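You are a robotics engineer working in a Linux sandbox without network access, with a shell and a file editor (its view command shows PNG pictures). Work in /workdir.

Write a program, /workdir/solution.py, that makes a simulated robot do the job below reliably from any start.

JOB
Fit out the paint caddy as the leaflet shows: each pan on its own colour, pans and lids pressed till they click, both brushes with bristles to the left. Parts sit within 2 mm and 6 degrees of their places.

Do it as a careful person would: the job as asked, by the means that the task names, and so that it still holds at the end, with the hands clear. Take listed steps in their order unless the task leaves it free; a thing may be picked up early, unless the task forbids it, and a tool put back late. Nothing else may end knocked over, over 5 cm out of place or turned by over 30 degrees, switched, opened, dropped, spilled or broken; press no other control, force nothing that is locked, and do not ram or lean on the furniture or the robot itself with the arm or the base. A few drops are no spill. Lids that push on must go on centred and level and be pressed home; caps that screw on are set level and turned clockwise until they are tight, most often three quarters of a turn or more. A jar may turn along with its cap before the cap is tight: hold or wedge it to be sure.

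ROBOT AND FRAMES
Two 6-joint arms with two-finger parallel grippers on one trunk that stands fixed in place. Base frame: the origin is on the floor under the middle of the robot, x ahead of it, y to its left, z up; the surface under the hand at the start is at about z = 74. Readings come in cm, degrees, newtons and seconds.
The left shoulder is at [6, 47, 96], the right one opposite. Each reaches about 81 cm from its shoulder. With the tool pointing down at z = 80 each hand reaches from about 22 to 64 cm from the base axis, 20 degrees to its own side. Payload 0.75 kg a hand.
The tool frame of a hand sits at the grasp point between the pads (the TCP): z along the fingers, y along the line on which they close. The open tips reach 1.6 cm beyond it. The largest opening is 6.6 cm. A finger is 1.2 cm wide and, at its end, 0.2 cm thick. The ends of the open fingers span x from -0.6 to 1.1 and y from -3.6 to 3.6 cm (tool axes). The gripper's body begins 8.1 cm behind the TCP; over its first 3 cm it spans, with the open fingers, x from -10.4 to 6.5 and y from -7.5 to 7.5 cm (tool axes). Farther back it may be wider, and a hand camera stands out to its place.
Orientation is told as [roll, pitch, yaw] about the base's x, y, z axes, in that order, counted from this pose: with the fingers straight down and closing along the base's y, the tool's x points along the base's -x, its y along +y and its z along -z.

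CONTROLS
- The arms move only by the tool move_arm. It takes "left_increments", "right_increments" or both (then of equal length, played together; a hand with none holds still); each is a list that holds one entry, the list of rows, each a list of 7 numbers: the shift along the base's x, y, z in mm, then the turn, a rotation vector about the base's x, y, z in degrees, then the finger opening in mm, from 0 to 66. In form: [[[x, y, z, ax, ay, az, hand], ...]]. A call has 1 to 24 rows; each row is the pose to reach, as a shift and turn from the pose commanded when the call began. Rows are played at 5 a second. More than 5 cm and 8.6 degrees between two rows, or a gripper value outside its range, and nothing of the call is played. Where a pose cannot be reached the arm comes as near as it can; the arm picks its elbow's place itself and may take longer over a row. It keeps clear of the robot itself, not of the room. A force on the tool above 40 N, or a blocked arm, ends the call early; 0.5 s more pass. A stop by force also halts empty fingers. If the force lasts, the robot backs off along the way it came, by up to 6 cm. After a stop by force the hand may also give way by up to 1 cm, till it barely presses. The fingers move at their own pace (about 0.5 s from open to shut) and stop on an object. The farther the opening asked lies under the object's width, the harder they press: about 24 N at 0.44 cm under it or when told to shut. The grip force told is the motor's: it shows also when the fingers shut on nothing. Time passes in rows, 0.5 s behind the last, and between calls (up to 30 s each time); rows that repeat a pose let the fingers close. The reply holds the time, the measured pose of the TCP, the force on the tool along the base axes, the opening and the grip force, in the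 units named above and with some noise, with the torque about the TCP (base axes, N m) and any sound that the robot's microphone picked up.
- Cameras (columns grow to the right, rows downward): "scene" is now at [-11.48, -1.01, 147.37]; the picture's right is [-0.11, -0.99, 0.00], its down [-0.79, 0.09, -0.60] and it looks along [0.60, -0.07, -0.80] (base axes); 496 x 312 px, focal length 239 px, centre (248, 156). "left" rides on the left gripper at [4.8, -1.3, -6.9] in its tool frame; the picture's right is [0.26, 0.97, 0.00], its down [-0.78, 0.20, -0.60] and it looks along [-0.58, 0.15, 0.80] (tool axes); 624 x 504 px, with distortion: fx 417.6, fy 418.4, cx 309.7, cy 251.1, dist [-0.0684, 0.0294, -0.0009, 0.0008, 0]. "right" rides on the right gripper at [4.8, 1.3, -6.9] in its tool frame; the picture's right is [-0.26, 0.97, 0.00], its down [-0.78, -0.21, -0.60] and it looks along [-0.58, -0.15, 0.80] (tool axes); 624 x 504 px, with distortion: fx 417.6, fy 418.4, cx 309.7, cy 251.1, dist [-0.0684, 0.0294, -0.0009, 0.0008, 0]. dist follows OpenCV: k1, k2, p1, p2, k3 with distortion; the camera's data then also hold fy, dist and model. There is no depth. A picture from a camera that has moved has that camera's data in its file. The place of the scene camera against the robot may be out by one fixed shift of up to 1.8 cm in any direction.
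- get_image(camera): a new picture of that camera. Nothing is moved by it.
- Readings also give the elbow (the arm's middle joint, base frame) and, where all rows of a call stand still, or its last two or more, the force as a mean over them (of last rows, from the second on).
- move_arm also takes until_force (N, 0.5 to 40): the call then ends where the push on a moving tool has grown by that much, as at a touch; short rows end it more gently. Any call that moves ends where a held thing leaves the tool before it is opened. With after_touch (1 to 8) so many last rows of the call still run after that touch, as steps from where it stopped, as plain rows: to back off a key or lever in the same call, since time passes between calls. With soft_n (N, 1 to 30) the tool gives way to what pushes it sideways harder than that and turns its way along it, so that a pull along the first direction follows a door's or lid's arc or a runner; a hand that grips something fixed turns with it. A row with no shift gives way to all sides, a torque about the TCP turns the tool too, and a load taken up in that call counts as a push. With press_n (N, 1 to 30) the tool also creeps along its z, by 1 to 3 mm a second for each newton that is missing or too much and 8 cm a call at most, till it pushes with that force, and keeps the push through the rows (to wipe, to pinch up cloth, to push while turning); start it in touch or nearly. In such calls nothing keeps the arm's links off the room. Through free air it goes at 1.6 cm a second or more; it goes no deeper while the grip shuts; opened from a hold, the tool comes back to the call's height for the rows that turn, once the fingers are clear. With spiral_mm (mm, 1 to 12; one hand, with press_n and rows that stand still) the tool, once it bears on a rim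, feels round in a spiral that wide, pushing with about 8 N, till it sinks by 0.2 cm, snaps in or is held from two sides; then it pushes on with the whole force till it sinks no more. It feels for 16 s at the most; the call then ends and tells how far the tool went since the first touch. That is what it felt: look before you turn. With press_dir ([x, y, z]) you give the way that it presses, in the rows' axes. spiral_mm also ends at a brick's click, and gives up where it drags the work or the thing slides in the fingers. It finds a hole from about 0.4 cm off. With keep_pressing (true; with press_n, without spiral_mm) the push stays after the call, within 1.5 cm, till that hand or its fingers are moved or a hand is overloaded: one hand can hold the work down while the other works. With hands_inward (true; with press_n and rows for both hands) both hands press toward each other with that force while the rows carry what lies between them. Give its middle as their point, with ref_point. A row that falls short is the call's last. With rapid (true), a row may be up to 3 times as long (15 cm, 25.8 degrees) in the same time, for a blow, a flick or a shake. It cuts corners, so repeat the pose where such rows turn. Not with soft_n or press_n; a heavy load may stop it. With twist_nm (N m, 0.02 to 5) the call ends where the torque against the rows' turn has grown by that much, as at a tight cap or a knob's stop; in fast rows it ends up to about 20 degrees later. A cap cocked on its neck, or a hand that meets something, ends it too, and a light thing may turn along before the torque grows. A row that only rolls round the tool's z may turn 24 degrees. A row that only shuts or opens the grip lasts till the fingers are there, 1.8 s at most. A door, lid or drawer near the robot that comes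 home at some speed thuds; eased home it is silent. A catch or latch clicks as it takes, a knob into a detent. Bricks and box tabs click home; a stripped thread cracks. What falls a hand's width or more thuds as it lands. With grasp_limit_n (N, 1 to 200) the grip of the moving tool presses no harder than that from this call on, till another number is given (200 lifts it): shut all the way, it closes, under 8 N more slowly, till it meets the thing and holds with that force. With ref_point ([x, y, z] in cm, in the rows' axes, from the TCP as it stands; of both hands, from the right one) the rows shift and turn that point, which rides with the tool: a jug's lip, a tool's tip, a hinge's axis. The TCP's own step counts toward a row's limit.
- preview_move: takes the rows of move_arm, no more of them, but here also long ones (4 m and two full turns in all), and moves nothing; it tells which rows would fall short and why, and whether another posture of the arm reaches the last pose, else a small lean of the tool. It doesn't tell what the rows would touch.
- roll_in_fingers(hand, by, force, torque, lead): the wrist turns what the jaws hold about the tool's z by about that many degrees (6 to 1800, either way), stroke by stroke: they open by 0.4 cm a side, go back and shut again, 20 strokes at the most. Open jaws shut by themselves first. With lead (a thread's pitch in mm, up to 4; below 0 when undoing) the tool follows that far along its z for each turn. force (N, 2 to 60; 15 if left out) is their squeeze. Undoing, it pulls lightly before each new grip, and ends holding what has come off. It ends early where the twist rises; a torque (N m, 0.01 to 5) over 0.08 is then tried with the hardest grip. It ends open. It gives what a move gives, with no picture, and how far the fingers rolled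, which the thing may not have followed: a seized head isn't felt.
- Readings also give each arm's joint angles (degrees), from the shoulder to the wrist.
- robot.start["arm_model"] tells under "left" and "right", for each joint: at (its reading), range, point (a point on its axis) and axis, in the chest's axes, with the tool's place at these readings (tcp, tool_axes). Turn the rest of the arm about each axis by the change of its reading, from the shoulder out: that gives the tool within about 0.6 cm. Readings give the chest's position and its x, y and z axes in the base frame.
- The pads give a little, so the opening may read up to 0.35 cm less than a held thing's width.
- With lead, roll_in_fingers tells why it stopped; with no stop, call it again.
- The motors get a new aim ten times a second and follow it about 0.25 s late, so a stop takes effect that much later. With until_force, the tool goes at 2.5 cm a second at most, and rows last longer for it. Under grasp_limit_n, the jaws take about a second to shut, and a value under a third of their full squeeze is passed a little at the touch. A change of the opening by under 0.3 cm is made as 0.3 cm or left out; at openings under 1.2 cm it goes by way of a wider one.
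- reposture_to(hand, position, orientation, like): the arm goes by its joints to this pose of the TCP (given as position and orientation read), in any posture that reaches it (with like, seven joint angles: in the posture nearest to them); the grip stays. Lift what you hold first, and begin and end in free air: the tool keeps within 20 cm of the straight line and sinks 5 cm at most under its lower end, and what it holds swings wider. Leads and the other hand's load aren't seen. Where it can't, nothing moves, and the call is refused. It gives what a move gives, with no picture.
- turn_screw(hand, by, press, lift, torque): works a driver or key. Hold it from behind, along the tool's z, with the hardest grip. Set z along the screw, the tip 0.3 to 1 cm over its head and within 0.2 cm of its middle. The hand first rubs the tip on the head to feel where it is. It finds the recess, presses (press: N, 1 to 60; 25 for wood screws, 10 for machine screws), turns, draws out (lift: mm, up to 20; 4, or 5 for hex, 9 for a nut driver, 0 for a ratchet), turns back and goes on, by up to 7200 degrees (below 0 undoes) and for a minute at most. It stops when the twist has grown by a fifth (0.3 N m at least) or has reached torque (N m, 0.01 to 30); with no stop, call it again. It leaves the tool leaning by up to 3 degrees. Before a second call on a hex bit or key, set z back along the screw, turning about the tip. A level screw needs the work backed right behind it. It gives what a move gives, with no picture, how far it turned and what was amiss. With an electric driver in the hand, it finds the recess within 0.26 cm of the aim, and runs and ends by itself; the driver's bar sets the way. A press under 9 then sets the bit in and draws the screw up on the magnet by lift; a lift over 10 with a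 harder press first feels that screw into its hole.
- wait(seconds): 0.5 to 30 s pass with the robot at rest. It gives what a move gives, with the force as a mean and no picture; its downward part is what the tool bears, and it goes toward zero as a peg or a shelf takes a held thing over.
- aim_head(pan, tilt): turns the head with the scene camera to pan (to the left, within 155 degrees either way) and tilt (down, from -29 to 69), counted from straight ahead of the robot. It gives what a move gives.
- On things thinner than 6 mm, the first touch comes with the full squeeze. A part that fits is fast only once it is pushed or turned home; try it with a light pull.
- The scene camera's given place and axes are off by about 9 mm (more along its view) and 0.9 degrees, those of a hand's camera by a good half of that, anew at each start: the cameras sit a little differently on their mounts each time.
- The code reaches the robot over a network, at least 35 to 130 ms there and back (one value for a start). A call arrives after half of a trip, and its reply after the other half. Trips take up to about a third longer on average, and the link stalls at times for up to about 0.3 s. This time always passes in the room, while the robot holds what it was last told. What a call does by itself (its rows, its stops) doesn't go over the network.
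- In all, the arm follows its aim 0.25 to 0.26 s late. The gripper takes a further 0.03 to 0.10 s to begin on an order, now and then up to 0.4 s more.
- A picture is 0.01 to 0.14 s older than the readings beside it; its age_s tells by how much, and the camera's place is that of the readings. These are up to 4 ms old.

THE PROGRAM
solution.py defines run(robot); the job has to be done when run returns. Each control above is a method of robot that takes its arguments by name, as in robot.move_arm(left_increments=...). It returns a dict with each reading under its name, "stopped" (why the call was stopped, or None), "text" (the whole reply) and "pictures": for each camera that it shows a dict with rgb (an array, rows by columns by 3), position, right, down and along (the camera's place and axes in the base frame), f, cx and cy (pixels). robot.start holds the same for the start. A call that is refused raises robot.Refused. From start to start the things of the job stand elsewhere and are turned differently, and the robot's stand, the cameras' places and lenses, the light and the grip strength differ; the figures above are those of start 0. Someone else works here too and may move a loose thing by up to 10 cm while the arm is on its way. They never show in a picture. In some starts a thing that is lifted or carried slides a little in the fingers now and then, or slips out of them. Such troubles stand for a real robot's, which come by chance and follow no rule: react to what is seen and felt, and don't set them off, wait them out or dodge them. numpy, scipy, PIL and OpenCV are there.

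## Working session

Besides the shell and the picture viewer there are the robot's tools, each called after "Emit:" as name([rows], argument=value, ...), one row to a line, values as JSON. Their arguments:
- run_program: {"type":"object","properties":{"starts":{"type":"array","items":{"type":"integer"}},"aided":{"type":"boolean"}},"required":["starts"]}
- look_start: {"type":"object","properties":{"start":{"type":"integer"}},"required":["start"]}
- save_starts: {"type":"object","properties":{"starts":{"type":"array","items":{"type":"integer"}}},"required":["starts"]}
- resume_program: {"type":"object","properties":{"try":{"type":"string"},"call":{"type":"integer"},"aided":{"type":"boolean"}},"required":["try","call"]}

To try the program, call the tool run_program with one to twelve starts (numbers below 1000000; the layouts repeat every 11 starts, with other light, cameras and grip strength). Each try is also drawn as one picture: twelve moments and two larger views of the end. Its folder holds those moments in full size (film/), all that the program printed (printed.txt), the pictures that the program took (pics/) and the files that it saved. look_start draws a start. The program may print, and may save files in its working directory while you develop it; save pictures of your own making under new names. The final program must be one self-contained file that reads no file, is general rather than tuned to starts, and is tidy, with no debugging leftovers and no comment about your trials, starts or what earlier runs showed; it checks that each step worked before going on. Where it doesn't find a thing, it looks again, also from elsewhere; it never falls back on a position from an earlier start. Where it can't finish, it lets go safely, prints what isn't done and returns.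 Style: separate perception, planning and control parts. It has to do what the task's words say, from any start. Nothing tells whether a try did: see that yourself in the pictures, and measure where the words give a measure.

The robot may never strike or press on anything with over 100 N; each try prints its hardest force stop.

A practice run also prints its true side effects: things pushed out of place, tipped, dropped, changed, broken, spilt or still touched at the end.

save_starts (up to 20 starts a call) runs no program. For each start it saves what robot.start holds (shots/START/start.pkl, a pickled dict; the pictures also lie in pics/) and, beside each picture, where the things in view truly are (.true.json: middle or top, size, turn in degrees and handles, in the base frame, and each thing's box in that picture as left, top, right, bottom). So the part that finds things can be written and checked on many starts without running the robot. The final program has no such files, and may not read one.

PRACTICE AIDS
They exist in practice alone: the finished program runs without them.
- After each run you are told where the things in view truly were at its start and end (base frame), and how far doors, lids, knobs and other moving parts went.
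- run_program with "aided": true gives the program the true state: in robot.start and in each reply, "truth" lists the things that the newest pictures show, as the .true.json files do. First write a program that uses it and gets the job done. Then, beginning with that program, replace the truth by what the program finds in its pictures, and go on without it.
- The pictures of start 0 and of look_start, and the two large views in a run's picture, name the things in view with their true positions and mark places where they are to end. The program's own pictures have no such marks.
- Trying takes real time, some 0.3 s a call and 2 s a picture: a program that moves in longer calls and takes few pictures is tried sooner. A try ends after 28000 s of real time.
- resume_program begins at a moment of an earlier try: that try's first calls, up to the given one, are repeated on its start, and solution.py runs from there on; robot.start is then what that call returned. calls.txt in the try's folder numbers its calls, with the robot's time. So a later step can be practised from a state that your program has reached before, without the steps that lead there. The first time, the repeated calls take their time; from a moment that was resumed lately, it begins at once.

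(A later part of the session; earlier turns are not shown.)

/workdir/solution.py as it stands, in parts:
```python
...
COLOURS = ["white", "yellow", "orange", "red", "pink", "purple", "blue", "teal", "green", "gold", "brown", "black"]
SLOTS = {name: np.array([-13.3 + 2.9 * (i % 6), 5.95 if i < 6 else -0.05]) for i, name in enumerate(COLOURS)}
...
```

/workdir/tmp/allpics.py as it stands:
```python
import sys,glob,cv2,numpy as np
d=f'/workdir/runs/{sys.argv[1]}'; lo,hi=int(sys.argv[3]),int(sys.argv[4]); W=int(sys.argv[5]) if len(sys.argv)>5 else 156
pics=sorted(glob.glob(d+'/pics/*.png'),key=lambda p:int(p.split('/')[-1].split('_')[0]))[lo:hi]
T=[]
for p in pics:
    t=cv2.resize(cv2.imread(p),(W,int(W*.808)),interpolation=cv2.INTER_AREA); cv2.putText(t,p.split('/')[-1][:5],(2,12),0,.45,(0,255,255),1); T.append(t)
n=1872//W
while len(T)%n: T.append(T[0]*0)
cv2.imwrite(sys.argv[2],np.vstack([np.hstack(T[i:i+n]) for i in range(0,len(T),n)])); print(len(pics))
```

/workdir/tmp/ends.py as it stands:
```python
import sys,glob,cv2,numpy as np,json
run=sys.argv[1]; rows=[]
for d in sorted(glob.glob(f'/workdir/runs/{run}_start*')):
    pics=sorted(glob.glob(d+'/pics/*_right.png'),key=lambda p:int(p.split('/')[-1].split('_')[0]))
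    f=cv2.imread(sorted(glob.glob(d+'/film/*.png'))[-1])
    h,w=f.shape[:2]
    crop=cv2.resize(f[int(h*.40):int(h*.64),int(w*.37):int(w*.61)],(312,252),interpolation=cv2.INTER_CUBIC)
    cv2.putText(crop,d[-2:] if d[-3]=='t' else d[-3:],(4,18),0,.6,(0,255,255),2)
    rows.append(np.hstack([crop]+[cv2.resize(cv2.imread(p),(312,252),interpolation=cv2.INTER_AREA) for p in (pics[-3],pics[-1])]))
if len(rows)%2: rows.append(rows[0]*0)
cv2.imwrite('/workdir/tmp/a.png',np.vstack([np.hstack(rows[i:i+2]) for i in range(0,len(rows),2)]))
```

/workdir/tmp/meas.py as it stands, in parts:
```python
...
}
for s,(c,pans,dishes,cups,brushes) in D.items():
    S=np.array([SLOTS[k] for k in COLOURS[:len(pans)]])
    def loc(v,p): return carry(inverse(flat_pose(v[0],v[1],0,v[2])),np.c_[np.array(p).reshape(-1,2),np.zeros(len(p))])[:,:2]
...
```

```bash
cd /workdir && python3 - <<'EOF'
s=open('tmp/meas.py').read()
a=s.index('D={'); b=s.index('for s,(c')
D='''N=None
D={
126:((34.4,2.2,-87),[(39.7,15.8),N,(40.0,10.0),(40.1,7.1),(40.3,4.2),(40.4,1.3),(33.7,15.4),(33.8,12.5),(34.0,9.7),(34.1,6.8),(34.3,3.9)],[(33.0,-4.3),(33.3,-10.1)],[(40.8,-9.7)],[(29.5,7.4),(26.4,7.3)]),
127:((33.7,2.3,-85),[(38.5,16.1),(38.7,13.2),N,(39.2,7.4),(39.5,4.5),(39.7,1.6),(32.5,15.6),(32.8,12.7),(33.0,9.8),(33.3,6.9),(33.5,4.0),(33.7,1.1)],[(33.0,-10.0),(32.5,-4.2)],[],[(28.6,7.4),(25.6,7.2)]),
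128:((33.9,2.4,-90),[(39.7,15.7),(39.7,12.8),(39.8,9.9),(39.8,7.0),(39.8,4.1),(39.8,1.2),(33.7,15.7),(33.7,12.8),(33.8,9.9),(33.8,7.0)],[(32.2,-4.0),(32.2,-9.8)],[(39.7,-9.8)],[(29.1,7.9),(26.2,7.8)]),
129:((33.3,3.2,-86),[(38.3,16.9),(38.5,14.0),(38.7,11.1),(38.9,8.2),(39.1,5.4),(39.3,2.5),(32.3,16.5),(32.5,13.6),(32.7,10.7)],[(32.4,-9.0),(32.0,-3.2)],[(39.9,-8.6),(39.5,-2.8)],[(28.2,8.4),(25.3,8.2)]),
130:((33.2,2.5,-87),[(38.4,16.1),(38.5,13.2),(38.7,10.3),(38.9,7.4),(39.0,4.5),(39.2,1.6),(32.4,15.8),(32.5,12.9),(32.7,10.0),(32.9,7.1),(33.0,4.2)],[(31.8,-4.0),(32.2,-9.9)],[],[(28.2,7.8),(25.3,7.6)]),
131:((33.5,2.2,-87),[(38.7,15.8),(38.9,12.9),(39.0,10.0),(39.2,7.1),(39.3,4.2),(39.5,1.3),(32.7,15.5),(32.9,12.6),(33.0,9.7)],[(32.0,-4.3),(32.3,-10.1)],[(39.5,-3.9),(39.8,-9.7)],[(28.5,7.5),(25.6,7.3)]),
132:((33.4,2.6,-92),[(39.8,15.7),(39.7,12.8),(39.6,9.9),(39.5,7.0),(39.4,4.1),(39.3,1.2),(33.8,15.9),(33.7,13.0),(33.6,10.1),(33.5,7.2)],[(31.4,-3.8),(31.2,-9.6)],[(38.7,-9.9)],[(28.9,8.2),(25.9,8.3)]),
133:((34.6,1.9,-87),[(39.8,15.5),(40.0,12.6),(40.1,9.7),(40.3,6.8),(40.4,3.9),(40.6,1.0),(33.8,15.2),(34.0,12.3),(34.1,9.4)],[(33.1,-4.5),(33.5,-10.3)],[(41.0,-10.0),(40.7,-4.2)],[(29.7,7.2),(26.7,7.0)]),
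134:((35.0,2.6,-88),[(40.5,16.1),(40.6,13.2),(40.7,10.3),(40.8,7.4),(40.9,4.5),(41.0,1.6),(34.5,15.9),(34.6,13.0),(34.7,10.1)],[(33.5,-3.9),(33.7,-9.7)],[(41.0,-3.7),(41.2,-9.5)],[(30.3,8.0),(27.3,7.8)]),
135:((33.8,2.6,-87),[(39.0,16.3),(39.1,13.4),(39.3,10.5),(39.5,7.6),(39.6,4.7),(39.8,1.8),(33.0,15.9),(33.1,13.0),(33.3,10.1)],[(32.7,-9.7),(32.4,-3.9)],[(40.2,-9.3),(39.9,-3.5)],[(28.8,7.8),(25.9,7.7)]),
136:((33.6,2.4,-90),[(39.5,15.7),(39.5,12.8),(39.5,9.9),(39.5,7.0),(39.5,4.1),(39.6,1.2),(33.5,15.7),(33.5,12.8),(33.5,9.9)],[(31.9,-9.8),(31.9,-3.9)],[(39.4,-4.0),(39.4,-9.7)],[(28.9,7.9),(26.0,7.8)]),
137:((34.0,2.2,-88),[(39.6,15.7),(39.7,12.8),(39.8,9.9),(39.8,7.0),(39.9,4.1),(40.0,1.2),(33.6,15.5),(33.7,12.6),(33.8,9.7)],[(32.5,-4.3),(32.6,-10.1)],[(39.9,-4.1),(40.1,-9.9)],[(29.2,7.6),(26.2,7.5)]),
}
'''
t=s[b:].replace("S=np.array([SLOTS[k] for k in COLOURS[:len(pans)]])","S=np.array([SLOTS[k] for k,p in zip(COLOURS,pans) if p]); pans=[p for p in pans if p]")
open('tmp/meas39.py','w').write(s[:a]+D+t)
EOF
python3 tmp/meas39.py; python3 tmp/ends.py 039; for s in 129 131; do python3 tmp/allpics.py 039_start$s tmp/b$s.png 34 58; done; python3 -c "
import cv2,numpy as np; cv2.imwrite('/workdir/tmp/b.png',np.vstack([cv2.imread(f'/workdir/tmp/b{s}.png') for s in (129,131)]))"; cmp solution.py runs/039_start137/solution.py && echo same; grep -n -i "#.*\(start [0-9]\|trial\|run [0-9]\|debug\|todo\)" solution.py; grep -n "print(\|^import\|^from" solution.py; sed -n 1,16p solution.py
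```

```text
126 pans 0.07 dish [0.01, 0.01] cup [0.01] brush [ 0.04  0.01 -0.02 -0.09]
127 pans 0.05 dish [0.04, 0.02] cup [] brush [ 0.01  0.01 -0.04  0.  ]
128 pans 0.04 dish [0.05, 0.03] cup [0.02] brush [-0.05 -0.08  0.03  0.02]
129 pans 0.06 dish [0.07, 0.08] cup [0.06, 0.05] brush [-0.02 -0.06 -0.03  0.03]
130 pans 0.05 dish [0.03, 0.16] cup [] brush [-0.07 -0.02 -0.02  0.07]
131 pans 0.03 dish [0.07, 0.08] cup [0.06, 0.07] brush [-0.05 -0.04 -0.01  0.05]
132 pans 0.01 dish [0.07, 0.08] cup [0.12] brush [ 0.06 -0.03  0.06 -0.04]
133 pans 0.03 dish [0.11, 0.08] cup [0.04, 0.05] brush [-0.05  0.06 -0.01  0.05]
134 pans 0.01 dish [0.05, 0.06] cup [0.11, 0.11] brush [-0.05  0.13  0.04  0.12]
135 pans 0.05 dish [0.1, 0.06] cup [0.12, 0.1] brush [ 0.05 -0.04 -0.02  0.06]
136 pans 0.06 dish [0.03, 0.12] cup [0.04, 0.1] brush [-0.03 -0.02  0.06  0.08]
137 pans 0.04 dish [0.09, 0.08] cup [0.1, 0.09] brush [-0.01 -0.02  0.01 -0.02]
24
24
same
6:import copy
7:from contextlib import suppress
8:from dataclasses import dataclass
9:from functools import partial
10:from itertools import combinations, cycle, islice, product
12:import cv2
13:import numpy as np
14:from scipy.ndimage import binary_fill_holes
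15:from scipy.optimize import least_squares
16:from scipy.spatial.transform import Rotation
2196:                print("Giving up:", trouble)
2199:                print("Trying again:", trouble)
2471:        print("Not done: " + ", ".join(left) if left else "The caddy is fitted out.")
"""Fits out the paint caddy as its leaflet shows.

Parts of this file: geometry, shapes of the things, perception, arm control, planning, the job.
Lengths are in cm and angles in degrees; poses are 4 x 4 matrices.
"""
import copy
from contextlib import suppress
from dataclasses import dataclass
from functools import partial
from itertools import combinations, cycle, islice, product

import cv2
import numpy as np
from scipy.ndimage import binary_fill_holes
from scipy.optimize import least_squares
from scipy.spatial.transform import Rotation
```

View /workdir/tmp/a.png

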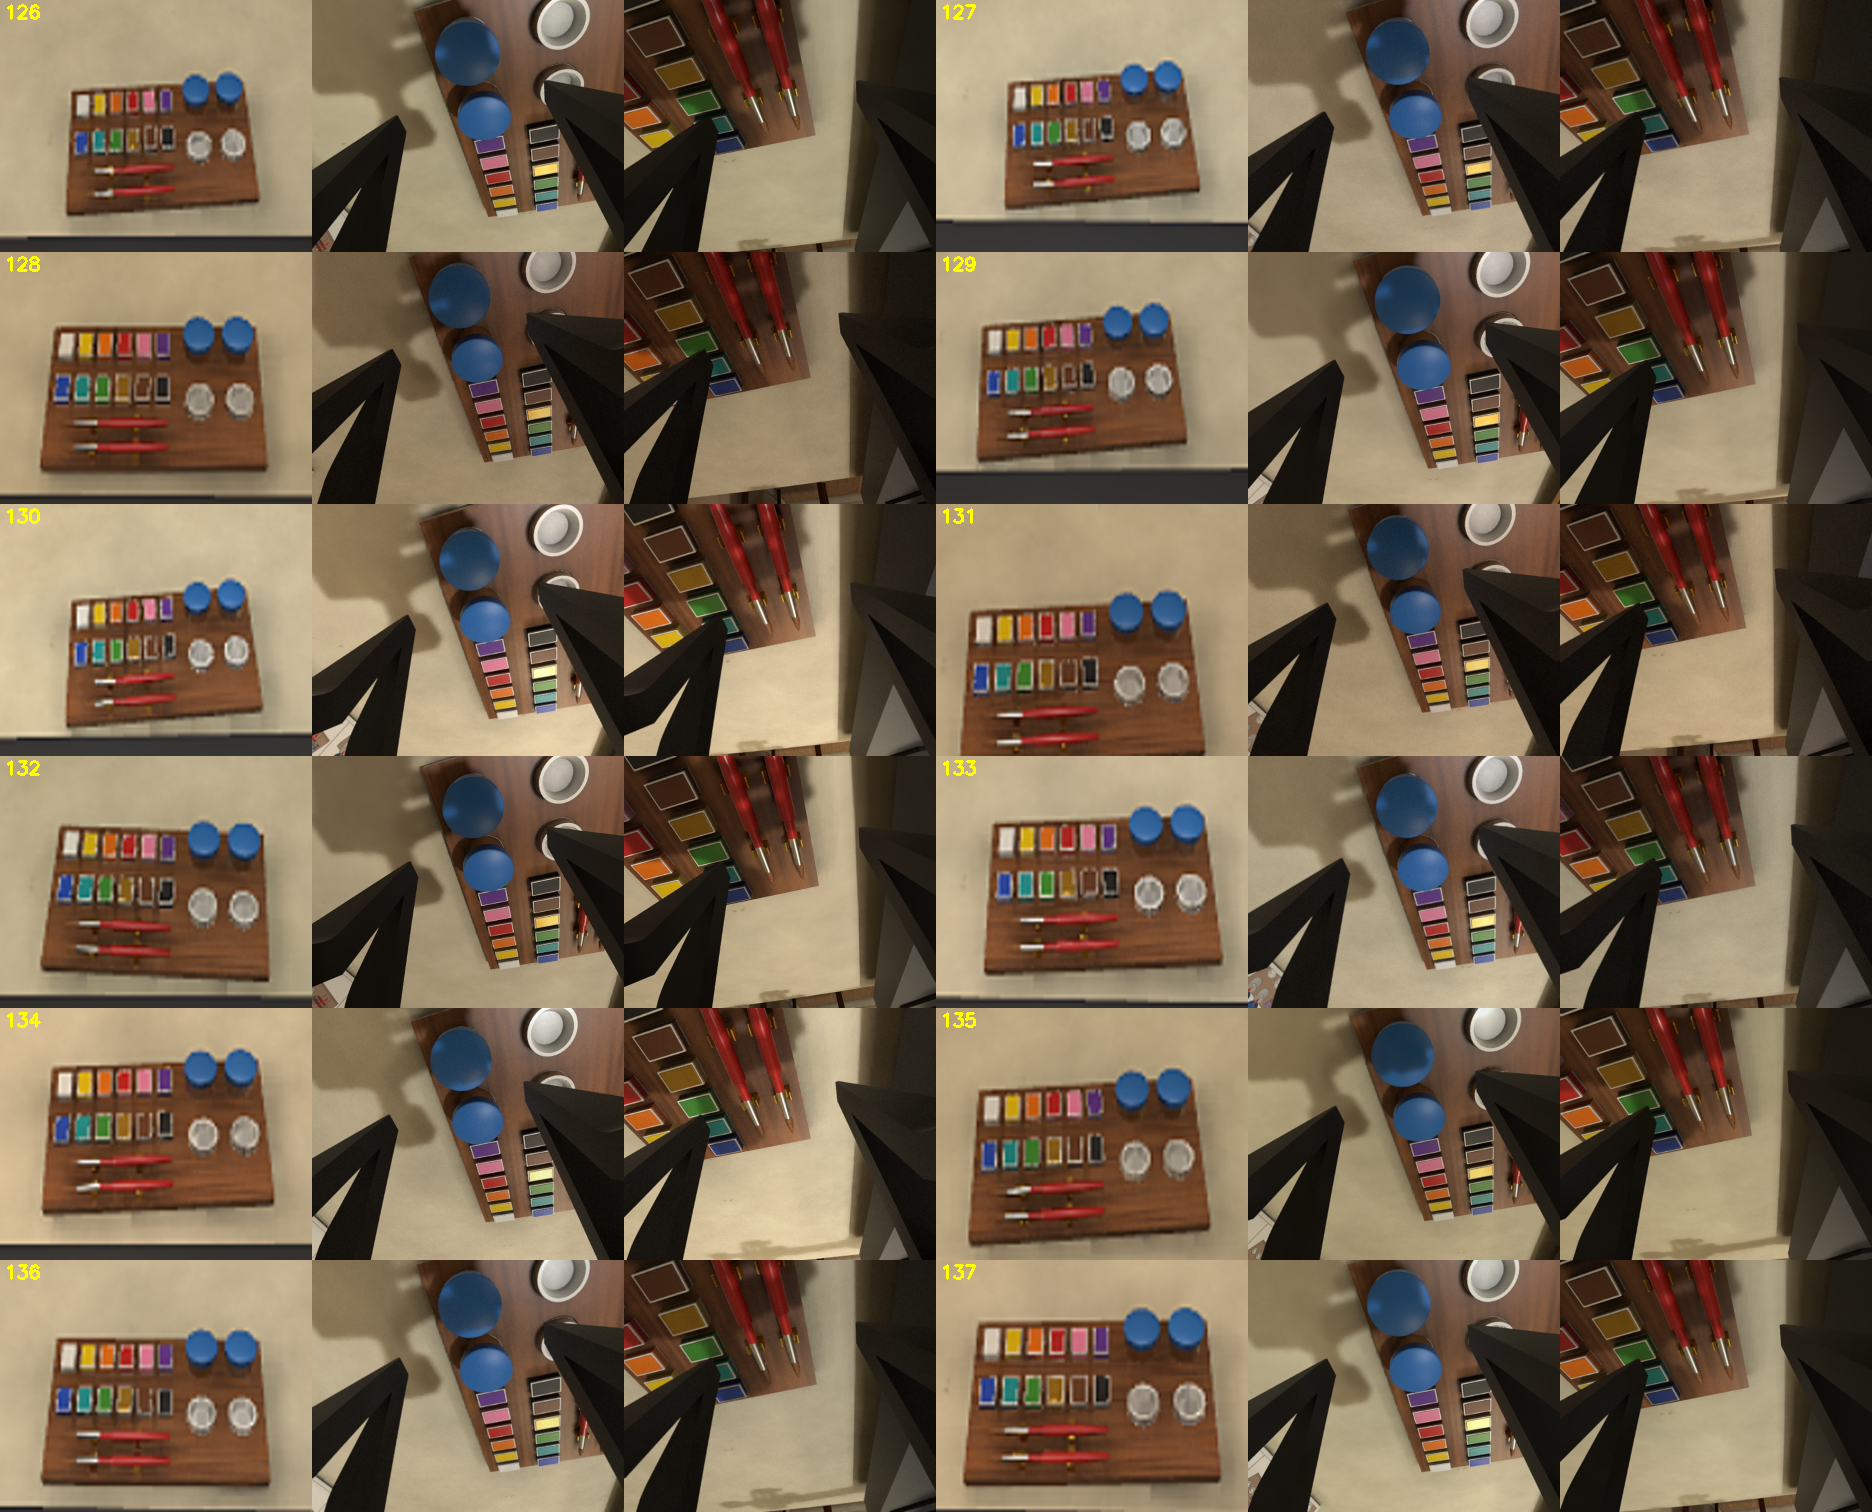

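View /workdir/tmp/b.png

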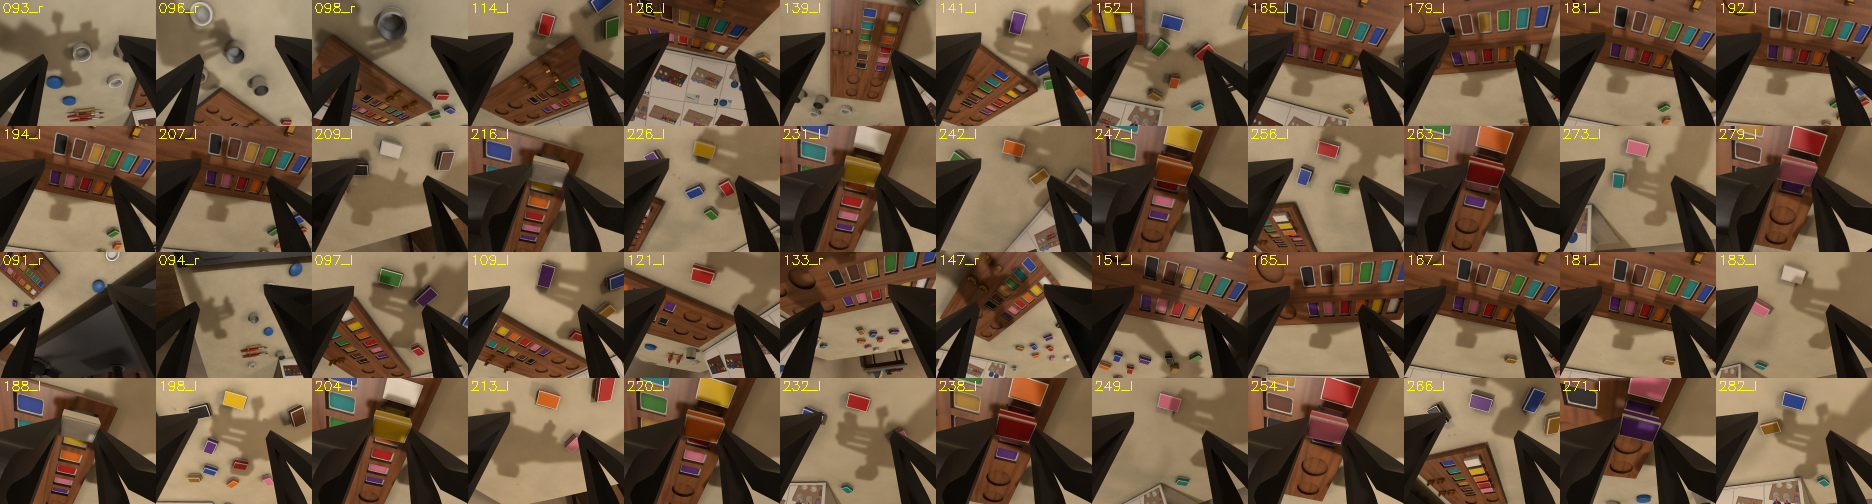

